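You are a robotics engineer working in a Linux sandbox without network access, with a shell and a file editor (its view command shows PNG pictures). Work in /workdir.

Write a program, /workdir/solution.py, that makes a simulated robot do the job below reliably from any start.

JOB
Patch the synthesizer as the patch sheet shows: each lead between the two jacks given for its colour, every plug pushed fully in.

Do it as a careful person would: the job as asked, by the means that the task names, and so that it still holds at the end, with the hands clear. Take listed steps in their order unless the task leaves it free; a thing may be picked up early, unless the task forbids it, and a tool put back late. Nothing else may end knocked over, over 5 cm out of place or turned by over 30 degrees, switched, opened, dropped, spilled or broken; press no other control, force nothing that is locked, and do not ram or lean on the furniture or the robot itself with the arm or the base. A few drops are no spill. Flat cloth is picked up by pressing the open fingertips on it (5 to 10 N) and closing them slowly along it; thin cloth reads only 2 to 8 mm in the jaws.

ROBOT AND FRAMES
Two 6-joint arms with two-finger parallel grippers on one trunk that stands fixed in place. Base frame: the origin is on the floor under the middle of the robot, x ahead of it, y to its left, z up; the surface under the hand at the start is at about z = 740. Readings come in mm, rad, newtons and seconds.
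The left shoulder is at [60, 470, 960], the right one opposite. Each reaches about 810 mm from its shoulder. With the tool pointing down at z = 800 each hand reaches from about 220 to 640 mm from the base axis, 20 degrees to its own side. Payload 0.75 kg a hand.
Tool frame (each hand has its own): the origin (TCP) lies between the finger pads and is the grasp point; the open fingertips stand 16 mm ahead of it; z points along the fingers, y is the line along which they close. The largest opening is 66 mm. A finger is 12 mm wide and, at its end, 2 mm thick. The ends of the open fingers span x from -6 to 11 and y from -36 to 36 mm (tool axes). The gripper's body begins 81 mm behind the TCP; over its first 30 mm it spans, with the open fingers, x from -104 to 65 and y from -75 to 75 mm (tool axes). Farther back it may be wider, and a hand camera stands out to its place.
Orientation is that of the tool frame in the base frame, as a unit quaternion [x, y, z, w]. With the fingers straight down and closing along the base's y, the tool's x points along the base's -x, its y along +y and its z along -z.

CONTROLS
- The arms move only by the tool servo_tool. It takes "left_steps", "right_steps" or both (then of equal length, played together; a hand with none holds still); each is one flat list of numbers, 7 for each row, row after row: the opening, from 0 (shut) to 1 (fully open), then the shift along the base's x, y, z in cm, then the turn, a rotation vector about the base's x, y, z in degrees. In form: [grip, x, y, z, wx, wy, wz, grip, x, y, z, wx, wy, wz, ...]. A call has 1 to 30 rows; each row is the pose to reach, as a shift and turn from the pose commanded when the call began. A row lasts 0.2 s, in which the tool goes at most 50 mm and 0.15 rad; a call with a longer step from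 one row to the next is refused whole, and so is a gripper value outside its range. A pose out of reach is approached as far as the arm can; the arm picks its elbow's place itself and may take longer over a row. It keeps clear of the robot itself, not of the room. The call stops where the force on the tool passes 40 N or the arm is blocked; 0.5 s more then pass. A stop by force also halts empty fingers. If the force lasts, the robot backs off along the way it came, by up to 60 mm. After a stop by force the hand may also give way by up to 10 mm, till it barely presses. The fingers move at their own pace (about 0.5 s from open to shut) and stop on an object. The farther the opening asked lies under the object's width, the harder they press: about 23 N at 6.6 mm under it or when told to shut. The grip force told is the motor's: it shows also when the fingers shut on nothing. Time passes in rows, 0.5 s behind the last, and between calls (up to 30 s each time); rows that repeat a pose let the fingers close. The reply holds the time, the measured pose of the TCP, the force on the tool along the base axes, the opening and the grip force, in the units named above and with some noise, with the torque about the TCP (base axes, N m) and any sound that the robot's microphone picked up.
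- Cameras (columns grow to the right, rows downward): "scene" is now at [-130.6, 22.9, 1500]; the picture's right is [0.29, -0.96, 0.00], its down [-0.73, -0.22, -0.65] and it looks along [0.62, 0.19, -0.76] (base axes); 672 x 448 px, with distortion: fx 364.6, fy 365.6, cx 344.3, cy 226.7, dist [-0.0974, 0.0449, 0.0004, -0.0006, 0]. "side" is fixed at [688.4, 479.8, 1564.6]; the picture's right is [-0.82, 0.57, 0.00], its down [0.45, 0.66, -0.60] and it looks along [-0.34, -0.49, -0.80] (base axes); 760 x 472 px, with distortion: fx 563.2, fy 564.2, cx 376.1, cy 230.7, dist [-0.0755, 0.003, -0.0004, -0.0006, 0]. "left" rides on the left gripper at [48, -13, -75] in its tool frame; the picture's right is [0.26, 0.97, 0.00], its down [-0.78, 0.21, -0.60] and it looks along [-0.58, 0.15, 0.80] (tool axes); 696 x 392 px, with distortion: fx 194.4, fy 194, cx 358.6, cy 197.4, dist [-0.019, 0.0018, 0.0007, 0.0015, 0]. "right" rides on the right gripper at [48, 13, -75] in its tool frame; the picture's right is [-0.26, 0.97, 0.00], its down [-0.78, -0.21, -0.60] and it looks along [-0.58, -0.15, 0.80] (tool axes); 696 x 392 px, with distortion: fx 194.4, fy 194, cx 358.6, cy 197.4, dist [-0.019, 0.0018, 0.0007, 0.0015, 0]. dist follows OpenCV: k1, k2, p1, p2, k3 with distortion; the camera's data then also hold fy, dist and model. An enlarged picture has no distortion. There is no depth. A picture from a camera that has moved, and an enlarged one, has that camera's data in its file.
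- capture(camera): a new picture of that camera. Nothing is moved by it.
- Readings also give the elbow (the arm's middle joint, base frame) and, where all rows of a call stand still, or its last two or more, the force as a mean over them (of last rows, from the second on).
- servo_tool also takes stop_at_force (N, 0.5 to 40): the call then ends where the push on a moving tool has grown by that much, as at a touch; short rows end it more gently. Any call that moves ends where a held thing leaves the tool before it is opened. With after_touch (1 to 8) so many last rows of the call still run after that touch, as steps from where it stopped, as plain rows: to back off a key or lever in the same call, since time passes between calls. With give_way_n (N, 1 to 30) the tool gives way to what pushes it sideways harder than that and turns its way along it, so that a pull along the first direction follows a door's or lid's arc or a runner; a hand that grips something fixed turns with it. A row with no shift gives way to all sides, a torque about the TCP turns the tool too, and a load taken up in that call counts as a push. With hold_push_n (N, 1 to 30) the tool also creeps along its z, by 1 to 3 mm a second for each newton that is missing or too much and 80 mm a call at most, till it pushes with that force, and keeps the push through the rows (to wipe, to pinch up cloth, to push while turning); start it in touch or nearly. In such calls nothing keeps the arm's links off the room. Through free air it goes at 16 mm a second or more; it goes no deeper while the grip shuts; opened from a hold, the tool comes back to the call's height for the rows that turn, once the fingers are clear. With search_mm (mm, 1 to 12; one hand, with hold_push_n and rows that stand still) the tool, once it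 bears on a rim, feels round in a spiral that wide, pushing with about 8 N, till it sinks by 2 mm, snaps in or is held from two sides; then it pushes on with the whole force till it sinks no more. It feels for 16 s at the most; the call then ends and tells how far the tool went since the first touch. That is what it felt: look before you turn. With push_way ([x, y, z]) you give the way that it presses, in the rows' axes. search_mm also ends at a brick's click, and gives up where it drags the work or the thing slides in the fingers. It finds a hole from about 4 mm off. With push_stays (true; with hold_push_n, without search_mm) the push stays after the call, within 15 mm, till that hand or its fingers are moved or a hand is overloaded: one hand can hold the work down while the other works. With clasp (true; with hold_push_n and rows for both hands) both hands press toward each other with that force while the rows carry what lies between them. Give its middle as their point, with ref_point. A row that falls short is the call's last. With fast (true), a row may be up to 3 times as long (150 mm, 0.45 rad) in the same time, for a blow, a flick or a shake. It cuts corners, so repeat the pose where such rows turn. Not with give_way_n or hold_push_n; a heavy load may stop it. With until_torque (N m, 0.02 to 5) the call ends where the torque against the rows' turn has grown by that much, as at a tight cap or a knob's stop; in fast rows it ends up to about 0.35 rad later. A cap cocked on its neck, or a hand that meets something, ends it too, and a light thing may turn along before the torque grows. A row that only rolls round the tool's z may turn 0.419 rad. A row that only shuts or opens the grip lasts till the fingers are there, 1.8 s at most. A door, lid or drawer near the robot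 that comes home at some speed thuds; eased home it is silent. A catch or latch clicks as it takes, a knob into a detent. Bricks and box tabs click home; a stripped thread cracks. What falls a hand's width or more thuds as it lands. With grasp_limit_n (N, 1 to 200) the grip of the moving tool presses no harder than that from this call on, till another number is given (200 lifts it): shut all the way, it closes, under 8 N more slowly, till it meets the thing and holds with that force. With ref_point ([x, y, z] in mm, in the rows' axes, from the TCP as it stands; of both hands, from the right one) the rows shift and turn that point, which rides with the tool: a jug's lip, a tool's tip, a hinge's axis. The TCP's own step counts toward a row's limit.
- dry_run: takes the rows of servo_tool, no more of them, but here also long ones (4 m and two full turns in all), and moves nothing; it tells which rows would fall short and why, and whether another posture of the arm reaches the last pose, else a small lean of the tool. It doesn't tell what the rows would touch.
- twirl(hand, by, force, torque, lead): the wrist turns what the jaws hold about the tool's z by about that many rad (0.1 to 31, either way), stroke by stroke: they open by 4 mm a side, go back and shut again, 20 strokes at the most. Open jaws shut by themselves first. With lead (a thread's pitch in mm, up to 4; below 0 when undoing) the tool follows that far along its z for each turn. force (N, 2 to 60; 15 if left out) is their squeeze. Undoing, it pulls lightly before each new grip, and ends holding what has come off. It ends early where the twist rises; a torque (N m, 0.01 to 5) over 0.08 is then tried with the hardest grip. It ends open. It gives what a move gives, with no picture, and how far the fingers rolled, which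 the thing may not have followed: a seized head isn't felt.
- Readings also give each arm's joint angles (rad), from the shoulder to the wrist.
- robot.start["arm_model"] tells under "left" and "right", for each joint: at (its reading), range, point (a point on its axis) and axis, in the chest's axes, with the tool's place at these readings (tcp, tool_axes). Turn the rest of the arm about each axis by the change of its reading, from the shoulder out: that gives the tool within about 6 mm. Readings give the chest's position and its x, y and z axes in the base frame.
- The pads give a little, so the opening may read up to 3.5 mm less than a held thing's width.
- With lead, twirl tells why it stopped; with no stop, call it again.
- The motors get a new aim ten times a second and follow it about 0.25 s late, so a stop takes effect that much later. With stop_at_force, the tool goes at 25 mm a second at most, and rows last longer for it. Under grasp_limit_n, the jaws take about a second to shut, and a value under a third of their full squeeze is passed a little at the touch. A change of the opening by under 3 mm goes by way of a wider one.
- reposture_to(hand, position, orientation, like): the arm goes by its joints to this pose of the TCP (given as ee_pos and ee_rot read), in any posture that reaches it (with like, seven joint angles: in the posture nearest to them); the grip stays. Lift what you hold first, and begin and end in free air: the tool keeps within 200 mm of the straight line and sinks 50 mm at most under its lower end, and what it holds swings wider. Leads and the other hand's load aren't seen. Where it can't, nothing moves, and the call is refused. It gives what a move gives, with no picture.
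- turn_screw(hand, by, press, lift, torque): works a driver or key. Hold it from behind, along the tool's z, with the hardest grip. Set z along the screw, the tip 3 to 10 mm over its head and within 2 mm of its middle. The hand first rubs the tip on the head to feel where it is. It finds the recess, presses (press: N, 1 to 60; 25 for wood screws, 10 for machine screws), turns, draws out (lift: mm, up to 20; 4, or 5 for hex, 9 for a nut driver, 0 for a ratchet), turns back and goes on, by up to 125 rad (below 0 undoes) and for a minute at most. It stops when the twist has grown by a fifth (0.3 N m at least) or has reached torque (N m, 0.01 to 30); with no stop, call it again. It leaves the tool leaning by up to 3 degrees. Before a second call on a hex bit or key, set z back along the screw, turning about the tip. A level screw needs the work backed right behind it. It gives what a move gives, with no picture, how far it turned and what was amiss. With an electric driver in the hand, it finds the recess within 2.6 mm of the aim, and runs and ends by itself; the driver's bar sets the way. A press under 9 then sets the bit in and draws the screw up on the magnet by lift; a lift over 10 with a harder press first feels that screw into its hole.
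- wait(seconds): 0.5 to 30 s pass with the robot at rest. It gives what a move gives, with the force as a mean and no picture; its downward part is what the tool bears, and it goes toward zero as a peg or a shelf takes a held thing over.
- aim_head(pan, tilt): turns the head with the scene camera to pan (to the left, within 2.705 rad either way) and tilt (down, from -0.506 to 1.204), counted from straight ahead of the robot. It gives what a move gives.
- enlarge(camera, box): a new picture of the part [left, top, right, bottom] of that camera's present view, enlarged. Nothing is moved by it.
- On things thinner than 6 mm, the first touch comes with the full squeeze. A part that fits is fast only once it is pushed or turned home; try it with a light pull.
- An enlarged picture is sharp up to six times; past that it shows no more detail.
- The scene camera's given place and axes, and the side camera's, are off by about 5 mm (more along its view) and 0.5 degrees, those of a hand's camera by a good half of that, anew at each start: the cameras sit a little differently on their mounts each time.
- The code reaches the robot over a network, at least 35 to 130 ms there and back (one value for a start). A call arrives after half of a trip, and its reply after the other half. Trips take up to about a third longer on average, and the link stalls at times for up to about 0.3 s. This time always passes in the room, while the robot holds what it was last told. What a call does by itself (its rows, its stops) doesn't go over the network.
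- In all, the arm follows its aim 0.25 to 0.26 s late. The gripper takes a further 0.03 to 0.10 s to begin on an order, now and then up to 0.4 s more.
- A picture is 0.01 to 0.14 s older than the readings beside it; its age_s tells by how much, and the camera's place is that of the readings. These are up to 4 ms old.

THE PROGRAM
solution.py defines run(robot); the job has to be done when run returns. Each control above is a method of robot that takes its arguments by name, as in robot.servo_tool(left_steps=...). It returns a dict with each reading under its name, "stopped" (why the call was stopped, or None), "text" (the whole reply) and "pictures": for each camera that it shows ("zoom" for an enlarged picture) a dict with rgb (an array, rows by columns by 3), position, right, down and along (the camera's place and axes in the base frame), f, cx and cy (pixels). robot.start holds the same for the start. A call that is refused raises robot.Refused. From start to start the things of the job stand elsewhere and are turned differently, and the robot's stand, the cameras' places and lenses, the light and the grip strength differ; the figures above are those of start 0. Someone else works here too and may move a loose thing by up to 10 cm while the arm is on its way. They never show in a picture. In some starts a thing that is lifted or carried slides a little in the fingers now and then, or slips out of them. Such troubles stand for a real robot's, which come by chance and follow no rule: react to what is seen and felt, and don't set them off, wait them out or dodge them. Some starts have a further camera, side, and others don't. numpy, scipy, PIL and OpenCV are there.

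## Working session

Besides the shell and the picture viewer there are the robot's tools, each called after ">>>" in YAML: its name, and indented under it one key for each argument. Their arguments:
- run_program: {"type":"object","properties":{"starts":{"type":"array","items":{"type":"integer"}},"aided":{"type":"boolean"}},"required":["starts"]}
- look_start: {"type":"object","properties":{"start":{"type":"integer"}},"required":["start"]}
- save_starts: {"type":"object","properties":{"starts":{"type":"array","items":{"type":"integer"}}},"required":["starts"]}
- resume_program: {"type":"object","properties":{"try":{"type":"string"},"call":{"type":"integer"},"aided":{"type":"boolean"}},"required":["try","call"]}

Start 0 reads:
time: 0.0
left_ee_pos: [326.5, 138.6, 1035.2]
left_ee_rot: [0.001, 1.0, 0.004, -0.003]
left_force: [-0.5, -0.7, 0.5]
left_ft_torque: [0.0, 0.01, -0.01]
left_grip_width: 66.1
left_grip_force: 0.1
left_joint angles: [0.894, 0.234, 0.0, 1.346, -0.002, 1.573, 0.892]
left_elbow: [141.2, 371.0, 1238.7]
right_ee_pos: [320.9, -149.1, 1042.7]
right_ee_rot: [-0.001, 1.0, -0.003, -0.004]
right_force: [0.6, 0.0, -0.1]
right_ft_torque: [-0.02, -0.03, 0.0]
right_grip_width: 66.1
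right_grip_force: 0.0
right_joint angles: [0.887, 0.192, 0.0, 1.381, 0.003, 1.58, 0.885]
right_elbow: [133.9, -381.1, 1242.6]
chest position: [-0.1, -0.0, 960.0]
chest axes: [[1.0, 0.0, 0.0], [0.0, 1.0, 0.0], [0.0, 0.0, 1.0]]
head pan, tilt: [0.291, 0.866]
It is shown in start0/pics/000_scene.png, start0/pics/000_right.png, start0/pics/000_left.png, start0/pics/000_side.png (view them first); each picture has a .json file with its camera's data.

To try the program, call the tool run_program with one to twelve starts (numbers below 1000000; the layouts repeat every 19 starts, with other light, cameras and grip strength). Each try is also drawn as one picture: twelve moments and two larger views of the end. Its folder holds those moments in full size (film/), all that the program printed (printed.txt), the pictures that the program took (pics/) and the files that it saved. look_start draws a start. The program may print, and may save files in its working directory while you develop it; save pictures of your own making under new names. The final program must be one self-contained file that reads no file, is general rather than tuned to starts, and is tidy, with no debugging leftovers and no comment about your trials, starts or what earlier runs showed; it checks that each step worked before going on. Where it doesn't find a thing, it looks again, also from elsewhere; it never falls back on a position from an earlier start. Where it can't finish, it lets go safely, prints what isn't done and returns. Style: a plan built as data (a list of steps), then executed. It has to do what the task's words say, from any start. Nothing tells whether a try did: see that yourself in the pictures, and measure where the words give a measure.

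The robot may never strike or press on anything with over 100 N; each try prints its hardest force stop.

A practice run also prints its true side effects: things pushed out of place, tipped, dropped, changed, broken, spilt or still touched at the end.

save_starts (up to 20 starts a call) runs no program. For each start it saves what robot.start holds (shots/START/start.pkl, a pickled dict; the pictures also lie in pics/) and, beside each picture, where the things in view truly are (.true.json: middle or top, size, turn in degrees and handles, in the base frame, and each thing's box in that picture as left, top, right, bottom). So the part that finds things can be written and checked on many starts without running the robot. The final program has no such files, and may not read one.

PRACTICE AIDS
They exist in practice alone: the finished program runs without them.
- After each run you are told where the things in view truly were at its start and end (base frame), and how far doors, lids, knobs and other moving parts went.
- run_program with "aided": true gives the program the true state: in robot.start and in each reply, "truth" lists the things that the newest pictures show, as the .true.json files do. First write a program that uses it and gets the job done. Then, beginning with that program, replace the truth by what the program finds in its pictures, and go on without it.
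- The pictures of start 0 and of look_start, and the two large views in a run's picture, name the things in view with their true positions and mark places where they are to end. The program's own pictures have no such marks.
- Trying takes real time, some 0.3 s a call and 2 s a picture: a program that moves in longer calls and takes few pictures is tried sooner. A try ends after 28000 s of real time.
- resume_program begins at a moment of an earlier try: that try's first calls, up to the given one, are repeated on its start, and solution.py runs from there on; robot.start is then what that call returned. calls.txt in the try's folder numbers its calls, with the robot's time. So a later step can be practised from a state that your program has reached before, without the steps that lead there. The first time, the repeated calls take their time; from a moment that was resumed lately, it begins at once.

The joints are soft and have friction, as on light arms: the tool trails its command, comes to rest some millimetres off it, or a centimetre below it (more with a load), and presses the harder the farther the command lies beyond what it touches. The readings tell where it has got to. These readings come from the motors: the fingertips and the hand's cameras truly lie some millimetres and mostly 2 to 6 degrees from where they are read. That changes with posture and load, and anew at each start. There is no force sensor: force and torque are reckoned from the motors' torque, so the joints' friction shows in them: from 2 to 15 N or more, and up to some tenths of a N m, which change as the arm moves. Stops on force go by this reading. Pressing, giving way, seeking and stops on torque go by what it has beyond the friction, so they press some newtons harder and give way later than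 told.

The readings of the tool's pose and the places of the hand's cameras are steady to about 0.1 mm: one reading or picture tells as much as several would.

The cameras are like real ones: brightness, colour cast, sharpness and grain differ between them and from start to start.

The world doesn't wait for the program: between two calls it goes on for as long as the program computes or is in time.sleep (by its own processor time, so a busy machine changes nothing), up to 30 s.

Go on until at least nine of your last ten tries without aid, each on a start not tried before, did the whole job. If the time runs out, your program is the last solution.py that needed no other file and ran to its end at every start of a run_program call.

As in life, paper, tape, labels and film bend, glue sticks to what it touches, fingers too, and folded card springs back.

```bash
cd /workdir; ls -laR . | head -50; cat start0/pics/*.json; nproc; free -g; python3 -c "import cv2, numpy, scipy; print(cv2.__version__, numpy.__version__, scipy.__version__)"
```

```text
.:
total 16
drwxr-xr-x  4 agent agent 4096 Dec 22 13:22 .
drwxr-xr-x 22 root  root  4096 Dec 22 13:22 ..
drwxr-xr-x  2 agent agent 4096 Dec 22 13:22 pics
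drwxr-xr-x  3 agent agent 4096 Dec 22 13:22 start0

./pics:
total 8
drwxr-xr-x 2 agent agent 4096 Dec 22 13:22 .
drwxr-xr-x 4 agent agent 4096 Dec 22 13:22 ..

./start0:
total 12
drwxr-xr-x 3 agent agent 4096 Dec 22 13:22 .
drwxr-xr-x 4 agent agent 4096 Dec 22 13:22 ..
drwxr-xr-x 2 agent agent 4096 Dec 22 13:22 pics

./start0/pics:
total 1632
drwxr-xr-x 2 agent agent   4096 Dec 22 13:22 .
drwxr-xr-x 3 agent agent   4096 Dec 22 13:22 ..
-rw-r--r-- 1 agent agent    272 Jan  1  1970 000_left.json
-rw-r--r-- 1 agent agent 350743 Jan  1  1970 000_left.png
-rw-r--r-- 1 agent agent    276 Jan  1  1970 000_right.json
-rw-r--r-- 1 agent agent 365217 Jan  1  1970 000_right.png
-rw-r--r-- 1 agent agent    274 Jan  1  1970 000_scene.json
-rw-r--r-- 1 agent agent 412315 Jan  1  1970 000_scene.png
-rw-r--r-- 1 agent agent    274 Jan  1  1970 000_side.json
-rw-r--r-- 1 agent agent 509870 Jan  1  1970 000_side.png
{"position": [279.0, 123.7, 1110.0], "right": [-0.2533, 0.9673, 0.0096], "down": [0.7795, 0.1982, 0.5942], "along": [0.5728, 0.158, -0.8043], "f": 194.4, "cx": 358.6, "cy": 197.4, "fy": 194.0, "dist": [-0.019, 0.0018, 0.0007, 0.0015, 0], "model": "radial", "age_s": 0.025}{"position": [273.6, -134.9, 1118.6], "right": [0.2563, 0.9665, -0.0094], "down": [0.7809, -0.2012, 0.5913], "along": [0.5697, -0.1588, -0.8064], "f": 194.4, "cx": 358.6, "cy": 197.4, "fy": 194.0, "dist": [-0.019, 0.0018, 0.0007, 0.0015, 0], "model": "radial", "age_s": 0.025}{"position": [-130.6, 22.9, 1500.0], "right": [0.2871, -0.9579, 0.0], "down": [-0.729, -0.2185, -0.6487], "along": [0.6213, 0.1863, -0.7611], "f": 364.6, "cx": 344.3, "cy": 226.7, "fy": 365.6, "dist": [-0.0974, 0.0449, 0.0004, -0.0006, 0], "model": "radial", "age_s": 0.022}{"position": [688.4, 479.8, 1564.6], "right": [-0.8246, 0.5657, 0.0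], "down": [0.4533, 0.6608, -0.5982], "along": [-0.3384, -0.4933, -0.8014], "f": 563.2, "cx": 376.1, "cy": 230.7, "fy": 564.2, "dist": [-0.0755, 0.003, -0.0004, -0.0006, 0], "model": "radial", "age_s": 0.07}2
               total        used        free      shared  buff/cache   available
Mem:               3           0           3           0           0           3
Swap:              0           0           0
4.12.0 2.3.5 1.16.1
```

View /workdir/start0/pics/000_scene.png

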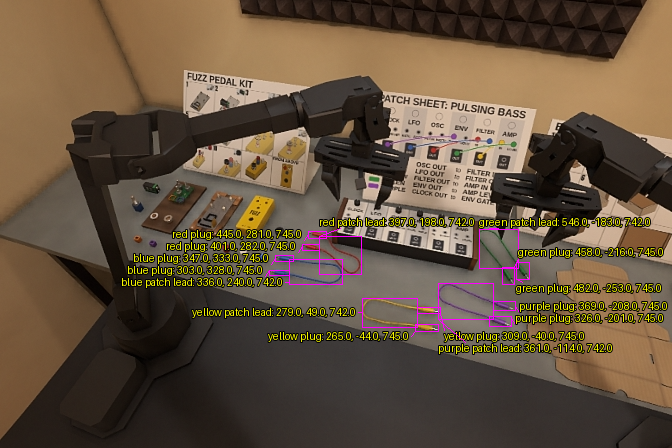

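View /workdir/start0/pics/000_right.png

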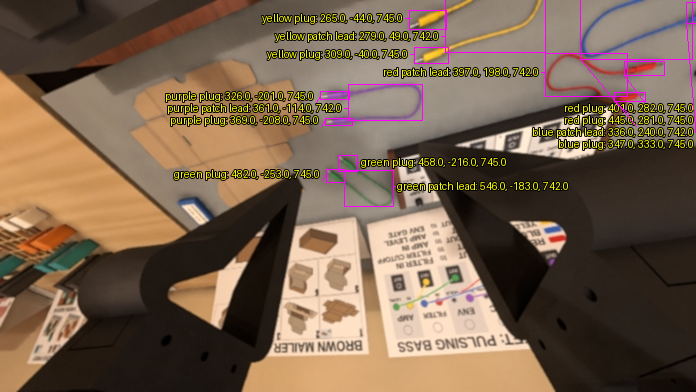

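View /workdir/start0/pics/000_left.png

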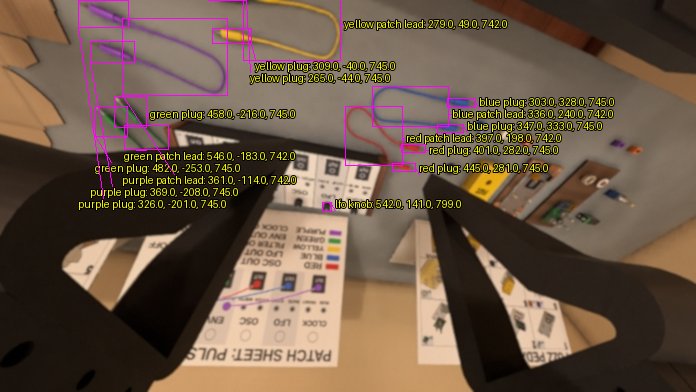

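View /workdir/start0/pics/000_side.png

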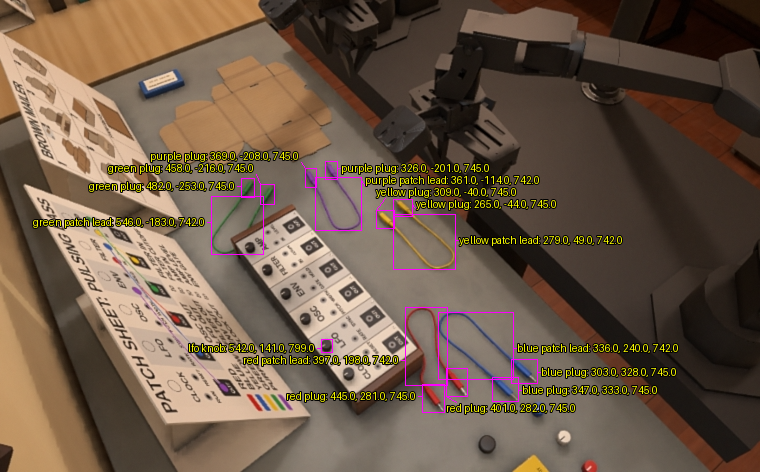

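>>> save_starts:
  starts: [0,1,2,3,4,5,6,7,8,9,10,11,12,13,14,15,16,17,18,19]

```text
shots/0: start.pkl, pics/000_scene.true.json, pics/000_right.true.json, pics/000_left.true.json, pics/000_side.true.json
shots/1: start.pkl, pics/000_scene.true.json, pics/000_right.true.json, pics/000_left.true.json, pics/000_side.true.json
shots/2: start.pkl, pics/000_scene.true.json, pics/000_right.true.json, pics/000_left.true.json, pics/000_side.true.json
shots/3: start.pkl, pics/000_scene.true.json, pics/000_right.true.json, pics/000_left.true.json, pics/000_side.true.json
shots/4: start.pkl, pics/000_scene.true.json, pics/000_right.true.json, pics/000_left.true.json, pics/000_side.true.json
shots/5: start.pkl, pics/000_scene.true.json, pics/000_right.true.json, pics/000_left.true.json, pics/000_side.true.json
shots/6: start.pkl, pics/000_scene.true.json, pics/000_right.true.json, pics/000_left.true.json, pics/000_side.true.json
shots/7: start.pkl, pics/000_scene.true.json, pics/000_right.true.json, pics/000_left.true.json, pics/000_side.true.json
shots/8: start.pkl, pics/000_scene.true.json, pics/000_right.true.json, pics/000_left.true.json, pics/000_side.true.json
shots/9: start.pkl, pics/000_scene.true.json, pics/000_right.true.json, pics/000_left.true.json, pics/000_side.true.json
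shots/10: start.pkl, pics/000_scene.true.json, pics/000_right.true.json, pics/000_left.true.json, pics/000_side.true.json
shots/11: start.pkl, pics/000_scene.true.json, pics/000_right.true.json, pics/000_left.true.json, pics/000_side.true.json
shots/12: start.pkl, pics/000_scene.true.json, pics/000_right.true.json, pics/000_left.true.json, pics/000_side.true.json
shots/13: start.pkl, pics/000_scene.true.json, pics/000_right.true.json, pics/000_left.true.json, pics/000_side.true.json
shots/14: start.pkl, pics/000_scene.true.json, pics/000_right.true.json, pics/000_left.true.json, pics/000_side.true.json
shots/15: start.pkl, pics/000_scene.true.json, pics/000_right.true.json, pics/000_left.true.json, pics/000_side.true.json
shots/16: start.pkl, pics/000_scene.true.json, pics/000_right.true.json, pics/000_left.true.json, pics/000_side.true.json
shots/17: start.pkl, pics/000_scene.true.json, pics/000_right.true.json, pics/000_left.true.json, pics/000_side.true.json
shots/18: start.pkl, pics/000_scene.true.json, pics/000_right.true.json, pics/000_left.true.json, pics/000_side.true.json
shots/19: start.pkl, pics/000_scene.true.json, pics/000_right.true.json, pics/000_left.true.json, pics/000_side.true.json
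```

```bash
cd /workdir; ls shots/0 shots/0/pics; cat shots/0/pics/000_side.true.json; echo; python3 -c "
import pickle
s=pickle.load(open('shots/0/start.pkl','rb'))
for k,v in s.items():
    if k=='pictures':
        for c,p in v.items():
            print(c,{a:(b if a!='rgb' else b.shape) for a,b in p.items()})
    else: print(k,':',v)
"
```

```text
shots/0:
pics
start.pkl

shots/0/pics:
000_left.json
000_left.png
000_left.true.json
000_right.json
000_right.png
000_right.true.json
000_scene.json
000_scene.png
000_scene.true.json
000_side.json
000_side.png
000_side.true.json
{"time_s": 0.0, "things": [{"name": "red patch lead", "centre": [397.0, 198.0, 742.0], "corners": [[357.0, 158.0, 742.0], [389.0, 146.0, 742.0], [445.0, 258.0, 745.0], [401.0, 259.0, 745.0]], "top_z": 745.0, "box": [405, 307, 447, 385]}, {"name": "red plug", "centre": [401.0, 282.0, 745.0], "size": [11.0, 11.0, 50.0], "yaw": -1.0, "tilt": 90, "foot_top_z": [740.0, 751.0], "box": [446, 368, 467, 396]}, {"name": "red plug", "centre": [445.0, 281.0, 745.0], "size": [11.0, 11.0, 50.0], "yaw": -1.0, "tilt": 90, "foot_top_z": [740.0, 751.0], "box": [422, 384, 444, 412]}, {"name": "blue patch lead", "centre": [336.0, 240.0, 742.0], "corners": [[306.0, 305.0, 745.0], [326.0, 186.0, 742.0], [362.0, 191.0, 742.0], [350.0, 310.0, 745.0]], "top_z": 745.0, "box": [438, 312, 513, 379]}, {"name": "blue plug", "centre": [303.0, 328.0, 745.0], "size": [11.0, 11.0, 50.0], "yaw": 7.0, "tilt": 90, "foot_top_z": [740.0, 751.0], "box": [511, 359, 537, 383]}, {"name": "blue plug", "centre": [347.0, 333.0, 745.0], "size": [11.0, 11.0, 50.0], "yaw": 7.0, "tilt": 90, "foot_top_z": [740.0, 751.0], "box": [492, 377, 518, 401]}, {"name": "yellow patch lead", "centre": [279.0, 49.0, 742.0], "corners": [[258.0, 100.0, 742.0], [263.0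, -21.0, 745.0], [307.0, -17.0, 745.0], [297.0, 99.0, 742.0]], "top_z": 745.0, "box": [393, 214, 455, 269]}, {"name": "yellow plug", "centre": [309.0, -40.0, 745.0], "size": [11.0, 11.0, 50.0], "yaw": -175.0, "tilt": 90, "foot_top_z": [740.0, 751.0], "box": [376, 210, 394, 228]}, {"name": "yellow plug", "centre": [265.0, -44.0, 745.0], "size": [11.0, 11.0, 50.0], "yaw": -175.0, "tilt": 90, "foot_top_z": [740.0, 751.0], "box": [393, 199, 412, 216]}, {"name": "green patch lead", "centre": [546.0, -183.0, 742.0], "corners": [[477.0, -204.0, 745.0], [501.0, -240.0, 745.0], [597.0, -171.0, 742.0], [577.0, -137.0, 742.0]], "top_z": 745.0, "box": [211, 196, 263, 254]}, {"name": "green plug", "centre": [482.0, -253.0, 745.0], "size": [11.0, 11.0, 50.0], "yaw": 124.0, "tilt": 90, "foot_top_z": [740.0, 751.0], "box": [241, 178, 254, 197]}, {"name": "green plug", "centre": [458.0, -216.0, 745.0], "size": [11.0, 11.0, 50.0], "yaw": 124.0, "tilt": 90, "foot_top_z": [740.0, 751.0], "box": [260, 184, 274, 204]}, {"name": "purple patch lead", "centre": [361.0, -114.0, 742.0], "corners": [[329.0, -179.0, 745.0], [372.0, -185.0, 745.0], [390.0, -70.0, 742.0], [353.0, -60.0, 742.0]], "top_z": 745.0, "box": [315, 177, 361, 230]}, {"name": "purple plug", "centre": [369.0, -208.0, 745.0], "size": [11.0, 11.0, 50.0], "yaw": 172.0, "tilt": 90, "foot_top_z": [740.0, 751.0], "box": [305, 168, 316, 187]}, {"name": "purple plug", "centre": [326.0, -201.0, 745.0], "size": [11.0, 11.0, 50.0], "yaw": 172.0, "tilt": 90, "foot_top_z": [740.0, 751.0], "box": [325, 161, 337, 179]}, {"name": "lfo knob", "centre": [542.0, 141.0, 799.0], "handles": [[542.0, 141.0, 800.0]], "moves": "turns", "axis": [0.0, 0.0, -1.0], "pivot": [542.0, 141.0, 792.0], "now": 135.0, "shut_open": [0.0, 270.0], "box": [321, 339, 332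, 352]}]}
stopped : None
text : time: 0.0
left_ee_pos: [326.5, 138.6, 1035.2]
left_ee_rot: [0.001, 1.0, 0.004, -0.003]
left_force: [-0.5, -0.7, 0.5]
left_ft_torque: [0.0, 0.01, -0.01]
left_grip_width: 66.1
left_grip_force: 0.1
left_joint angles: [0.894, 0.234, 0.0, 1.346, -0.002, 1.573, 0.892]
left_elbow: [141.2, 371.0, 1238.7]
right_ee_pos: [320.9, -149.1, 1042.7]
right_ee_rot: [-0.001, 1.0, -0.003, -0.004]
right_force: [0.6, 0.0, -0.1]
right_ft_torque: [-0.02, -0.03, 0.0]
right_grip_width: 66.1
right_grip_force: 0.0
right_joint angles: [0.887, 0.192, 0.0, 1.381, 0.003, 1.58, 0.885]
right_elbow: [133.9, -381.1, 1242.6]
chest position: [-0.1, -0.0, 960.0]
chest axes: [[1.0, 0.0, 0.0], [0.0, 1.0, 0.0], [0.0, 0.0, 1.0]]
head pan, tilt: [0.291, 0.866]
time : 0.0
left_ee_pos : [326.5, 138.6, 1035.2]
left_ee_rot : [0.001, 1.0, 0.004, -0.003]
left_force : [-0.5, -0.7, 0.5]
left_ft_torque : [0.0, 0.01, -0.01]
left_grip_width : 66.1
left_grip_force : 0.1
left_joint angles : [0.894, 0.234, 0.0, 1.346, -0.002, 1.573, 0.892]
left_elbow : [141.2, 371.0, 1238.7]
right_ee_pos : [320.9, -149.1, 1042.7]
right_ee_rot : [-0.001, 1.0, -0.003, -0.004]
right_force : [0.6, 0.0, -0.1]
right_ft_torque : [-0.02, -0.03, 0.0]
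right_grip_width : 66.1
right_grip_force : 0.0
right_joint angles : [0.887, 0.192, 0.0, 1.381, 0.003, 1.58, 0.885]
right_elbow : [133.9, -381.1, 1242.6]
chest position : [-0.1, -0.0, 960.0]
chest axes : [[1.0, 0.0, 0.0], [0.0, 1.0, 0.0], [0.0, 0.0, 1.0]]
head pan, tilt : [0.291, 0.866]
scene {'position': array([-130.6,   22.9, 1500. ]), 'right': array([ 0.2871, -0.9579,  0.    ]), 'down': array([-0.729 , -0.2185, -0.6487]), 'along': array([ 0.6213,  0.1863, -0.7611]), 'f': 364.6, 'cx': 344.3, 'cy': 226.7, 'fy': 365.6, 'dist': array([-0.0974,  0.0449,  0.0004, -0.0006,  0.    ]), 'model': 'radial', 'age_s': 0.022, 'rgb': (448, 672, 3)}
right {'position': array([ 273.6, -134.9, 1118.6]), 'right': array([ 0.2563,  0.9665, -0.0094]), 'down': array([ 0.7809, -0.2012,  0.5913]), 'along': array([ 0.5697, -0.1588, -0.8064]), 'f': 194.4, 'cx': 358.6, 'cy': 197.4, 'fy': 194.0, 'dist': array([-0.019 ,  0.0018,  0.0007,  0.0015,  0.    ]), 'model': 'radial', 'age_s': 0.025, 'rgb': (392, 696, 3)}
left {'position': array([ 279. ,  123.7, 1110. ]), 'right': array([-0.2533,  0.9673,  0.0096]), 'down': array([0.7795, 0.1982, 0.5942]), 'along': array([ 0.5728,  0.158 , -0.8043]), 'f': 194.4, 'cx': 358.6, 'cy': 197.4, 'fy': 194.0, 'dist': array([-0.019 ,  0.0018,  0.0007,  0.0015,  0.    ]), 'model': 'radial', 'age_s': 0.025, 'rgb': (392, 696, 3)}
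side {'position': array([ 688.4,  479.8, 1564.6]), 'right': array([-0.8246,  0.5657,  0.    ]), 'down': array([ 0.4533,  0.6608, -0.5982]), 'along': array([-0.3384, -0.4933, -0.8014]), 'f': 563.2, 'cx': 376.1, 'cy': 230.7, 'fy': 564.2, 'dist': array([-0.0755,  0.003 , -0.0004, -0.0006,  0.    ]), 'model': 'radial', 'age_s': 0.07, 'rgb': (472, 760, 3)}
arm_model : {'left': {'at': [0.89431, 0.23387, 0.0, 1.34635, -0.00122, 1.57184, 0.89239], 'range': [[-3.05433, 3.05433], [-1.81514, 1.22173], [0.0, 0.0], [0.03491, 3.10669], [-3.05433, 3.05433], [-1.8326, 2.19911], [-3.05433, 3.05433]], 'point': [[60.0, 470.0, -48.0], [60.0, 470.0, 0.0], [60.0, 470.0, 0.0], [139.8, 370.6, 278.0], [265.0, 214.6, 276.1], [327.6, 136.7, 275.2], [327.0, 137.6, 170.4]], 'axis': [[0.0, 0.0, -1.0], [0.7798, 0.626, 0.0], [0.0, 0.0, 0.0], [0.7798, 0.626, 0.0], [-0.626, 0.7798, 0.0096], [0.7798, 0.626, 0.0013], [0.0056, -0.009, 0.9999]], 'slides': [False, False, False, False, False, False, False], 'tcp': [326.6, 138.5, 75.4], 'tool_axes': [[-1.0, 0.0012, 0.0048], [0.0012, 1.0, 0.009], [-0.0048, 0.009, -0.9999]]}, 'right': {'at': [0.88698, 0.19199, 0.0, 1.38073, 0.00262, 1.57987, 0.88506], 'range': [[-3.05433, 3.05433], [-1.81514, 1.22173], [0.0, 0.0], [0.03491, 3.10669], [-3.05433, 3.05433], [-1.8326, 2.19911], [-3.05433, 3.05433]], 'point': [[60.0, -470.0, -48.1], [60.0, -470.0, 0.0], [60.0, -470.0, 0.0], [133.1, -380.3, 283.1], [259.4, -225.3, 282.7], [322.6, -147.7, 282.5], [321.6, -148.5, 177.8]], 'axis': [[0.0, 0.0, 1.0], [-0.7752, 0.6317, 0.0], [0.0, 0.0, 0.0], [-0.7752, 0.6317, 0.0], [0.6317, 0.7752, -0.002], [-0.7752, 0.6317, 0.0027], [-0.0091, -0.007, -0.9999]], 'slides': [False, False, False, False, False, False, False], 'tcp': [320.9, -149.1, 82.8], 'tool_axes': [[-1.0, -0.0011, 0.0084], [-0.0012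, 1.0, -0.0069], [-0.0084, -0.007, -0.9999]]}}
```

```bash
cd /workdir; mkdir -p v; python3 -c "
import pickle,numpy as np,cv2,json
for g in range(4):
    ims=[]
    for i in range(g*5,g*5+5+1):
        if i>19: ims.append(np.zeros((448,672,3),np.uint8)); continue
        s=pickle.load(open(f'shots/{i}/start.pkl','rb'))
        ims.append(cv2.resize(s['pictures']['scene']['rgb'],(672,448)))
    cv2.imwrite(f'v/scene{g}.png',np.vstack([np.hstack(ims[:2]),np.hstack(ims[2:4]),np.hstack(ims[4:6])])[...,::-1])
for i in range(20):
    s=pickle.load(open(f'shots/{i}/start.pkl','rb'))
    p=s['pictures']
    print(i,s['left_ee_pos'],s['right_ee_pos'],s['chest position'],s['head pan, tilt'],[(c,p[c]['rgb'].shape[:2],p[c]['f']) for c in p], p['scene']['position'],p['side']['position'] if 'side' in p else None, s['arm_model']['left']['point'][1])
"
```

```text
0 [326.5, 138.6, 1035.2] [320.9, -149.1, 1042.7] [-0.1, -0.0, 960.0] [0.291, 0.866] [('scene', (448, 672), 364.6), ('right', (392, 696), 194.4), ('left', (392, 696), 194.4), ('side', (472, 760), 563.2)] [-130.6   22.9 1500. ] [ 688.4  479.8 1564.6] [60.0, 470.0, 0.0]
1 [280.5, 73.8, 1050.9] [441.8, -334.6, 995.3] [-0.1, 0.1, 960.0] [0.213, 1.133] [('scene', (448, 672), 280.6), ('right', (392, 696), 194.4), ('left', (392, 696), 194.4), ('side', (472, 760), 567.1)] [-146.    13.  1480.9] [ 323.9 -293.8 1714.3] [60.0, 470.0, 0.0]
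2 [366.7, 200.6, 1016.4] [324.6, -141.6, 1022.6] [0.2, -0.0, 960.1] [-0.054, 0.981] [('scene', (448, 672), 320.0), ('right', (392, 696), 194.4), ('left', (392, 696), 194.4), ('side', (472, 760), 594.6)] [-134.2   -4.  1491.3] [ 330.4  603.5 1504.7] [60.0, 470.0, 0.0]
3 [350.5, 48.3, 997.8] [388.4, -382.9, 1084.3] [-0.1, -0.0, 960.0] [-0.56, 1.03] [('scene', (448, 672), 355.4), ('right', (392, 696), 194.4), ('left', (392, 696), 194.4), ('side', (472, 760), 584.6)] [-148.1  -37.  1487.6] [ 376.   598.5 1332.5] [60.0, 470.0, 0.0]
4 [343.4, 87.0, 971.7] [386.7, -328.8, 1096.4] [0.1, 0.0, 960.0] [-0.291, 0.942] [('scene', (448, 672), 356.8), ('right', (392, 696), 194.4), ('left', (392, 696), 194.4), ('side', (472, 760), 601.0)] [-134.9  -21.6 1494. ] [ 214.4 -711.5 1410.9] [60.0, 470.0, 0.0]
5 [340.3, 98.3, 1026.3] [310.9, -170.4, 1090.4] [-0.1, -0.0, 960.2] [0.04, 0.915] [('scene', (448, 672), 303.4), ('right', (392, 696), 194.4), ('left', (392, 696), 194.4), ('side', (472, 760), 601.0)] [-130.2    3.1 1496.1] [ 148.7  740.6 1146.4] [60.0, 470.0, 0.0]
6 [348.0, 64.3, 1033.4] [371.6, -271.0, 1082.5] [0.2, 0.1, 959.8] [-0.246, 0.97] [('scene', (448, 672), 330.5), ('right', (392, 696), 194.4), ('left', (392, 696), 194.4), ('side', (472, 760), 601.0)] [-135.7  -17.9 1492. ] [  47.8  698.2 1151.1] [60.0, 470.0, 0.0]
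7 [324.3, 143.1, 997.3] [272.3, -100.4, 1068.4] [0.1, -0.1, 960.1] [0.049, 0.944] [('scene', (448, 672), 291.5), ('right', (392, 696), 194.4), ('left', (392, 696), 194.4), ('side', (472, 760), 598.9)] [-132.     3.6 1493.8] [ 112.1  720.  1406.1] [60.0, 470.0, 0.0]
8 [362.4, 209.4, 1058.3] [347.2, -69.3, 1001.3] [-0.0, 0.1, 960.1] [0.204, 1.061] [('scene', (448, 672), 305.6), ('right', (392, 696), 194.4), ('left', (392, 696), 194.4), ('side', (472, 760), 595.1)] [-141.    13.6 1485.5] [ 192.7  865.  1067.5] [60.0, 470.0, 0.0]
9 [384.6, 286.9, 1058.8] [342.0, -87.6, 971.8] [0.1, 0.0, 959.9] [0.291, 0.853] [('scene', (448, 672), 301.5), ('right', (392, 696), 194.4), ('left', (392, 696), 194.4), ('side', (472, 760), 601.0)] [-130.   23. 1501.] [ 290.1 -134.3 1728.2] [60.0, 470.0, 0.0]
10 [351.1, 227.9, 1052.7] [336.0, -112.9, 1013.5] [0.1, 0.1, 960.0] [0.037, 1.065] [('scene', (448, 672), 351.3), ('right', (392, 696), 194.4), ('left', (392, 696), 194.4), ('side', (472, 760), 591.3)] [-139.9    2.6 1485.3] [ 201.5  -88.3 1743. ] [60.0, 470.0, 0.0]
11 [329.8, 128.5, 1003.8] [332.6, -122.6, 1029.1] [-0.1, 0.1, 960.0] [0.03, 0.88] [('scene', (448, 672), 330.5), ('right', (392, 696), 194.4), ('left', (392, 696), 194.4), ('side', (472, 760), 601.0)] [-125.9    2.4 1496.1] [ 328.5  908.4 1075.1] [60.0, 470.0, 0.0]
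12 [390.9, 148.9, 971.3] [318.6, -154.9, 1024.6] [0.1, -0.0, 960.0] [-0.159, 1.035] [('scene', (448, 672), 323.9), ('right', (392, 696), 194.4), ('left', (392, 696), 194.4), ('side', (472, 760), 601.0)] [-138.6  -10.9 1487.4] [  80.8 -694.6 1267.2] [60.0, 470.0, 0.0]
13 [345.2, 77.2, 1006.7] [360.0, -213.4, 1066.5] [-0.0, 0.0, 960.0] [-0.236, 0.904] [('scene', (448, 672), 337.5), ('right', (392, 696), 194.4), ('left', (392, 696), 194.4), ('side', (472, 760), 565.1)] [-131.7  -18.  1496.9] [ 221.3 -686.6 1512. ] [60.0, 470.0, 0.0]
14 [269.3, 108.0, 1069.8] [265.6, -116.9, 1080.1] [-0.2, 0.1, 960.1] [0.08, 0.796] [('scene', (448, 672), 339.2), ('right', (392, 696), 194.4), ('left', (392, 696), 194.4), ('side', (472, 760), 601.0)] [-123.9    6.6 1505.7] [  80.2 -688.2 1397.7] [60.0, 470.0, 0.0]
15 [288.4, 33.2, 1048.2] [305.8, -179.0, 1065.4] [0.1, -0.1, 960.0] [0.124, 1.011] [('scene', (448, 672), 374.3), ('right', (392, 696), 194.4), ('left', (392, 696), 194.4), ('side', (472, 760), 547.1)] [-136.7    8.8 1489. ] [ 249.1 -705.  1431.5] [60.0, 470.0, 0.0]
16 [351.0, 45.4, 1010.2] [357.3, -216.6, 1020.0] [0.1, -0.1, 960.2] [-0.143, 1.03] [('scene', (448, 672), 348.6), ('right', (392, 696), 194.4), ('left', (392, 696), 194.4), ('side', (472, 760), 548.5)] [-138.1  -10.  1487.7] [ 569.9 -685.2 1407.8] [60.0, 470.0, 0.0]
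17 [348.5, 61.8, 1002.4] [391.9, -264.0, 1052.4] [-0.1, -0.1, 960.1] [0.003, 0.972] [('scene', (448, 672), 335.2), ('right', (392, 696), 194.4), ('left', (392, 696), 194.4), ('side', (472, 760), 579.7)] [-1.3370e+02  2.0000e-01  1.4918e+03] [ 246.2 -719.  1486. ] [60.0, 470.0, 0.0]
18 [343.1, 87.4, 1008.5] [352.0, -225.7, 1039.0] [-0.1, -0.0, 959.9] [-0.136, 0.785] [('scene', (448, 672), 324.2), ('right', (392, 696), 194.4), ('left', (392, 696), 194.4), ('side', (472, 760), 601.0)] [-124.   -11.4 1506.6] [ 142.3 -930.3 1106.4] [60.0, 470.0, 0.0]
19 [316.4, 160.2, 1040.9] [340.2, -98.3, 1039.5] [-0.0, -0.0, 960.0] [-0.094, 1.023] [('scene', (448, 672), 368.5), ('right', (392, 696), 194.4), ('left', (392, 696), 194.4), ('side', (472, 760), 601.0)] [-137.2   -6.6 1488.2] [ 119.9 -653.2 1374.6] [60.0, 470.0, 0.0]
```

View /workdir/v/scene0.png

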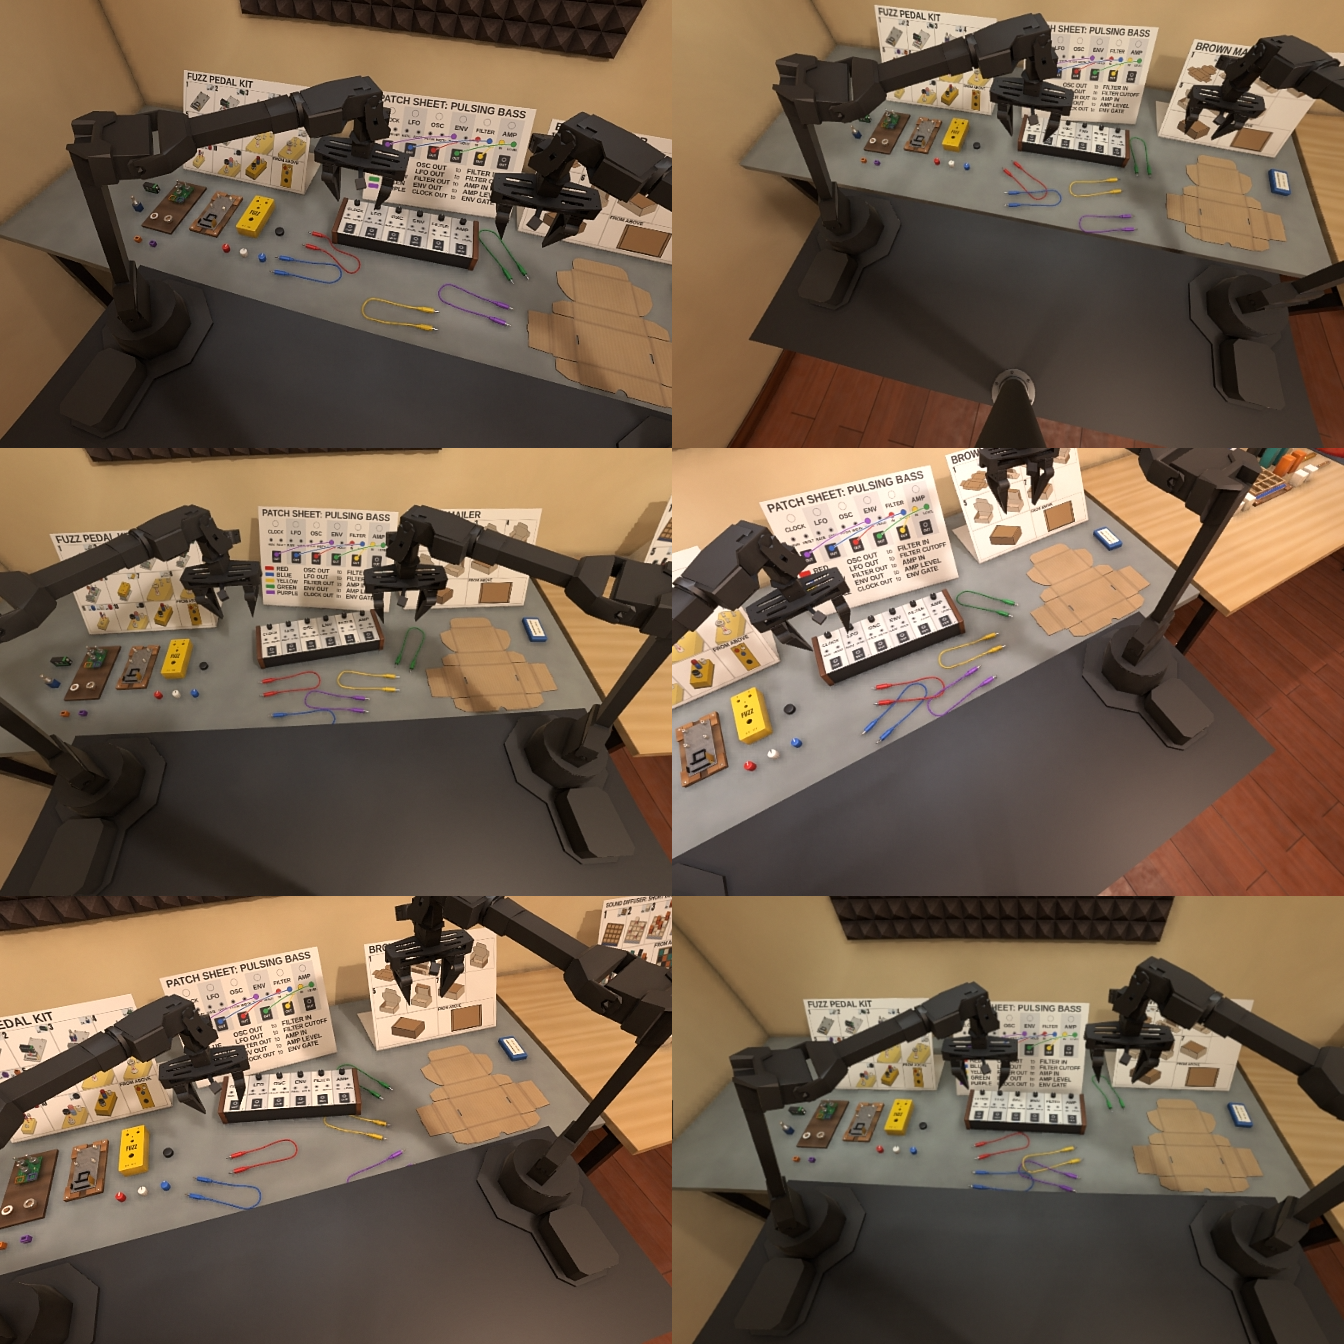

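View /workdir/v/scene2.png

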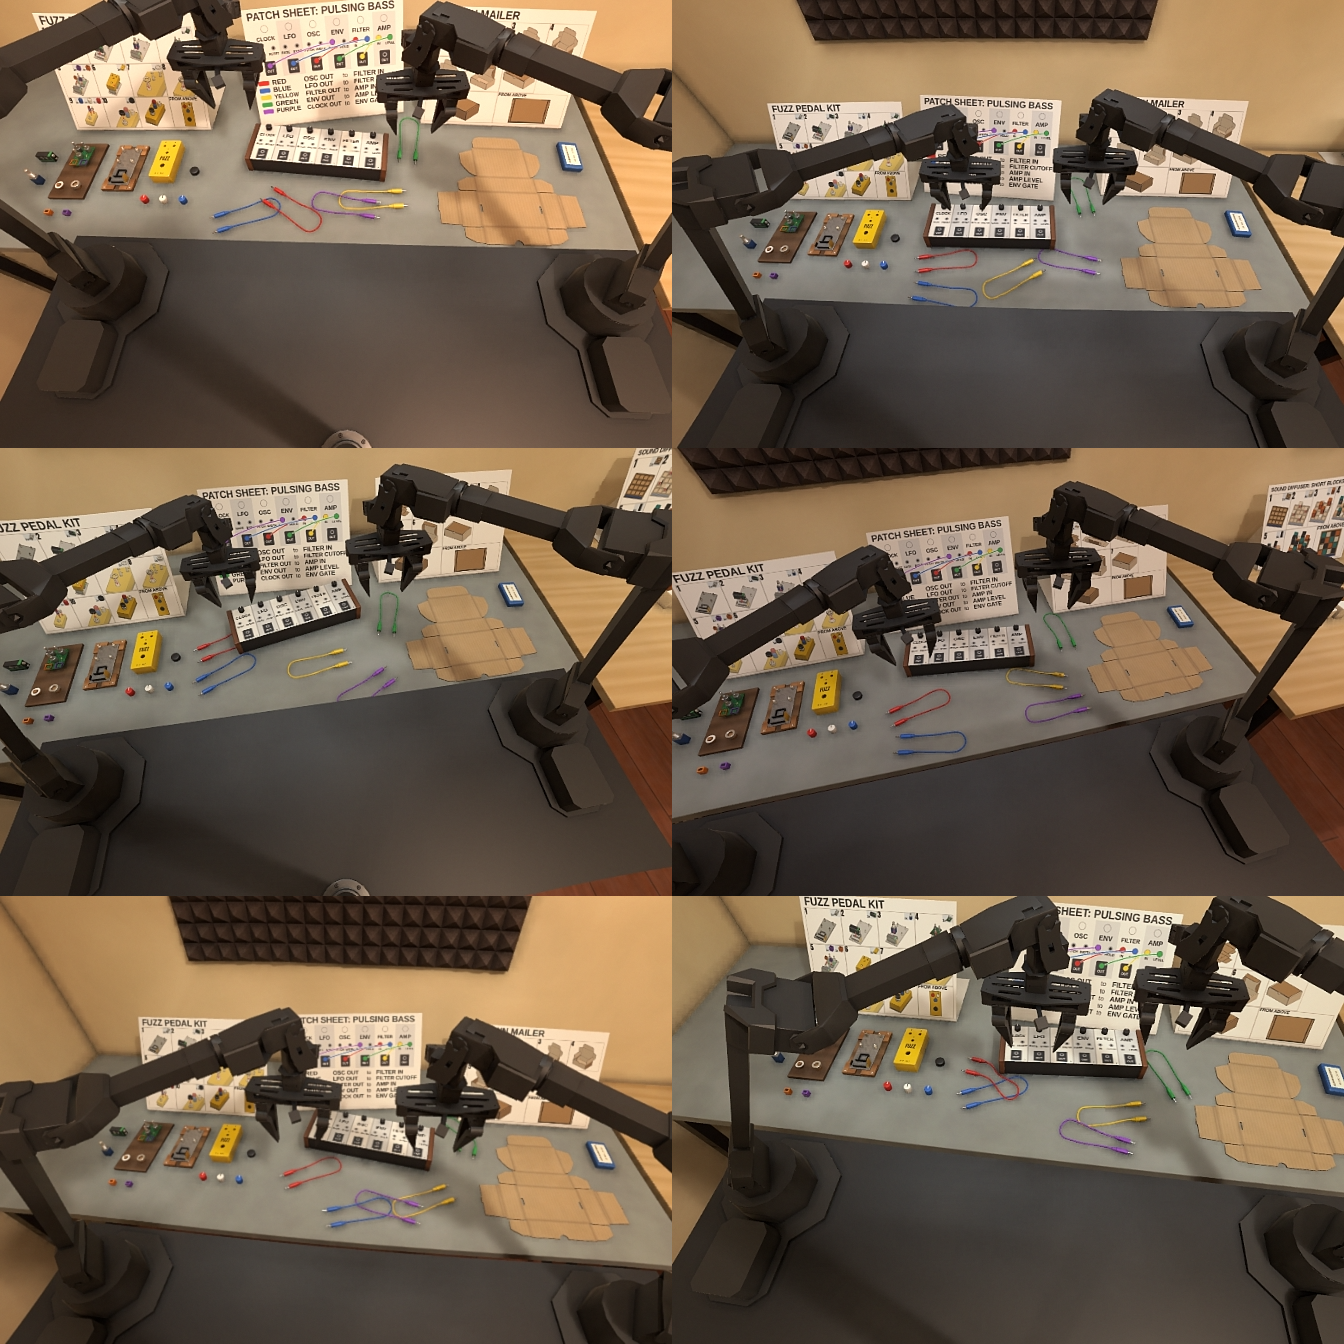

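```bash
cd /workdir; python3 -c "
import json,glob
for i in range(20):
    th={}
    for f in glob.glob(f'shots/{i}/pics/*.true.json'):
        for t in json.load(open(f))['things']:
            th[(t['name'],tuple(t['centre']))]=t
    print(i,' | '.join(f\"{k[0].split()[0][:3]} {int(k[1][0])},{int(k[1][1])},{int(k[1][2])} {t.get('yaw','')}\"+('' if t.get('tilt',90)==90 else ' T%s'%t['tilt']) for k,t in sorted(th.items()) if 'lead' not in k[0]))
"
cat > solution.py <<'E'
import numpy as np, pickle
def run(robot):
    s=robot.start
    n=12
    L=[];R=[]
    dl=(np.array([300,420,1050])-s['left_ee_pos'])/10
    dr=(np.array([300,-420,1050])-s['right_ee_pos'])/10
    for i in range(1,n+1):
        L+= [1,*(dl*i/n),0,0,0]; R+=[1,*(dr*i/n),0,0,0]
    r=robot.servo_tool(left_steps=[float(x) for x in L],right_steps=[float(x) for x in R])
    print(r['text'], r['pictures'].keys())
    r=robot.aim_head(pan=0,tilt=0.85)
    print(r['text'], r['pictures'].keys())
    r=robot.capture(camera='scene'); print(r['text'])
    p=r['pictures']['scene']
    def px(P):
        d=np.array(P)-p['position']
        return np.array([p['cx']+p['f']*(d@p['right'])/(d@p['along']),p['cy']+p['f']*(d@p['down'])/(d@p['along'])])
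    for P,w in (([520,30,780],168),([520,100,780],112),([520,-40,780],112),([700,30,900],224),([330,0,745],336),([300,0,745],112),([520,30,780],56)):
        c=px(P)
        r=robot.enlarge(camera='scene',box=[int(c[0]-w/2),int(c[1]-w/3),int(c[0]-w/2)+w,int(c[1]-w/3)+int(w*2/3)])
        print(r['text'],{k:(v if k!='rgb' else v.shape) for k,v in r['pictures']['zoom'].items()})
        print(r.get('truth'))
E
```

```text
0 blu 303,328,745 7.0 | blu 347,333,745 7.0 | gre 458,-216,745 124.0 | gre 482,-253,745 124.0 | lfo 542,141,799  | pur 326,-201,745 172.0 | pur 369,-208,745 172.0 | red 401,282,745 -1.0 | red 445,281,745 -1.0 | yel 265,-44,745 -175.0 | yel 309,-40,745 -175.0
1 blu 272,109,745 15.0 | blu 315,120,746 14.0 T88 | bro 380,-388,741  | gre 492,-264,745 98.0 | gre 498,-308,745 98.0 | pur 268,-249,745 -166.0 | pur 310,-239,745 -166.0 | red 389,153,745 -34.0 | red 426,129,745 -34.0 | yel 394,-204,745 -161.0 | yel 435,-190,745 -161.0
2 blu 212,157,745 4.0 | blu 253,152,745 3.0 | clo 516,182,799  | gre 388,-228,745 64.0 | gre 408,-189,745 64.0 | pur 254,-63,745 170.0 | pur 290,-70,745 170.0 | red 318,182,745 9.0 | red 361,189,745 9.0 | yel 312,-155,745 171.0 | yel 356,-162,745 171.0
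3 blu 244,56,745 18.0 | blu 281,81,745 21.0 | gre 405,-353,745 128.0 | gre 433,-387,745 128.0 | lfo 535,22,799  | pur 246,-213,745 -175.0 | pur 291,-195,746 -172.0 T87 | red 324,28,746 -24.0 T89 | red 367,18,745 -20.0 | yel 316,-279,745 173.0 | yel 360,-284,745 173.0
4 blu 286,221,745 -27.0 | blu 325,201,745 -27.0 | gre 450,-279,745 123.0 | gre 474,-316,745 123.0 | lfo 560,19,799  | pur 215,-275,745 -167.0 | pur 258,-265,745 -167.0 | red 325,113,745 3.0 | red 369,115,745 3.0 | yel 319,-236,745 146.0 | yel 355,-261,745 146.0
5 blu 225,133,745 -3.0 | blu 269,131,745 0.0 | gre 529,-268,745 99.0 | gre 536,-311,745 99.0 | lfo 523,91,799  | pur 229,-113,746 163.0 T88 | pur 267,-128,746 164.0 T88 | red 320,129,745 20.0 | red 362,144,745 20.0 | yel 317,-140,745 -164.0 | yel 357,-124,745 -164.0
6 blu 257,64,745 24.0 | blu 291,78,746 21.0 T88 | gre 434,-345,745 70.0 | gre 449,-303,745 70.0 | lfo 517,59,799  | pur 246,-235,745 177.0 | pur 290,-237,745 177.0 | red 336,104,745 -6.0 | red 379,94,745 -7.0 | yel 328,-262,745 -174.0 | yel 372,-257,745 -174.0
7 blu 253,222,745 -16.0 | blu 295,208,745 -16.0 | gre 491,-260,745 77.0 | gre 501,-217,745 77.0 | lfo 517,151,799  | pur 254,-64,745 -170.0 | pur 297,-57,745 -170.0 | red 416,296,745 21.0 | red 456,304,745 5.0 | yel 312,-164,745 172.0 | yel 356,-169,745 172.0
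8 blu 359,300,745 -4.0 | blu 402,296,745 -4.0 | bro 380,-239,741  | gre 528,-200,745 78.0 | gre 537,-157,745 78.0 | pur 347,-135,745 -169.0 | pur 390,-127,745 -169.0 | red 383,160,745 26.0 | red 422,179,745 26.0 | yel 387,34,745 164.0 | yel 414,15,746 158.0 T89
9 blu 343,179,746 -2.0 T88 | blu 384,171,746 -3.0 T85 | bro 380,-238,741  | gre 512,-146,745 74.0 | gre 524,-103,745 74.0 | pur 276,-89,745 -179.0 | pur 320,-88,745 -179.0 | red 363,264,746 0.0 T88 | red 408,266,745 0.0 | yel 358,46,745 -165.0 | yel 400,58,746 -164.0 T87
10 amp 513,-47,799  | blu 249,316,745 22.0 | blu 290,333,745 22.0 | gre 487,-166,745 83.0 | gre 492,-122,745 83.0 | pur 297,-41,745 171.0 | pur 340,-46,746 173.0 T89 | red 328,217,746 -34.0 T89 | red 366,193,745 -33.0 | yel 329,-114,745 -176.0 | yel 373,-112,745 -177.0
11 blu 236,273,745 -7.0 | blu 280,268,745 -7.0 | gre 546,-164,745 98.0 | gre 552,-208,745 98.0 | osc 506,127,799  | pur 327,-178,745 167.0 | pur 370,-188,745 167.0 | red 319,275,745 11.0 | red 362,283,745 11.0 | yel 318,-35,745 -148.0 | yel 355,-12,745 -148.0
12 blu 304,285,745 26.0 | blu 343,305,745 26.0 | clo 520,182,799  | gre 422,-244,745 72.0 | gre 435,-202,745 72.0 | pur 254,-193,745 -152.0 | pur 292,-172,745 -152.0 | red 406,294,745 20.0 | red 448,309,745 20.0 | yel 329,-80,745 -172.0 | yel 372,-74,745 -172.0
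13 blu 380,286,748 -90.0 T0 | blu 277,163,745 -9.0 | blu 320,155,745 -9.0 | gre 522,-359,745 88.0 | gre 524,-315,745 88.0 | pur 291,-302,745 -179.0 | pur 335,-301,745 -179.0 | red 363,169,745 17.0 | red 405,182,745 17.0 | yel 375,-262,745 157.0 | yel 416,-279,745 157.0
14 blu 380,336,748 -90.0 T0 | blu 275,61,745 18.0 | blu 317,76,746 17.0 T88 | gre 537,-320,745 73.0 | gre 550,-278,745 73.0 | pur 300,-123,746 167.0 T88 | pur 349,-133,746 166.0 T88 | red 378,187,745 31.0 | red 416,209,745 31.0 | yel 367,-226,745 -156.0 | yel 407,-208,745 -156.0
15 blu 351,175,745 27.0 | blu 390,195,745 27.0 | gre 447,-309,745 113.0 | gre 464,-349,745 113.0 | lfo 573,34,799  | pur 275,-183,745 170.0 | pur 303,-189,745 167.0 | red 451,196,745 -10.0 | red 495,188,745 -10.0 | yel 365,-229,745 -168.0 | yel 408,-219,745 -166.0
16 blu 390,191,745 8.0 | blu 434,197,745 8.0 | gre 507,-294,745 89.0 | gre 507,-250,745 89.0 | pur 287,-216,745 159.0 | pur 328,-232,745 159.0 | red 398,76,745 1.0 | red 442,76,745 1.0 | syn 540,-8,767 -90.0 T0 | yel 375,-222,745 165.0 | yel 418,-233,745 165.0
17 amp 523,-208,799  | blu 230,135,745 -7.0 | blu 273,129,745 -7.0 | gre 387,-322,745 125.0 | gre 412,-358,745 125.0 | pur 220,-214,745 -176.0 | pur 264,-211,745 -176.0 | red 386,188,745 3.0 | red 430,191,745 3.0 | yel 331,-198,745 -165.0 | yel 373,-187,745 -165.0
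18 blu 380,286,748 -90.0 T0 | blu 273,105,745 -8.0 | blu 317,99,745 -8.0 | gre 586,-362,745 86.0 | gre 589,-318,745 86.0 | pur 383,-243,745 -179.0 | pur 416,-255,745 176.0 | red 365,25,745 -2.0 | red 409,22,745 -2.0 | yel 401,-178,746 167.0 T89 | yel 446,-185,745 174.0
19 amp 554,-83,799  | blu 303,328,745 7.0 | blu 347,333,745 7.0 | gre 458,-216,745 124.0 | gre 482,-253,745 124.0 | pur 326,-201,745 172.0 | pur 369,-208,745 172.0 | red 401,282,745 -1.0 | red 445,281,745 -1.0 | yel 265,-44,745 -175.0 | yel 309,-40,745 -175.0
```

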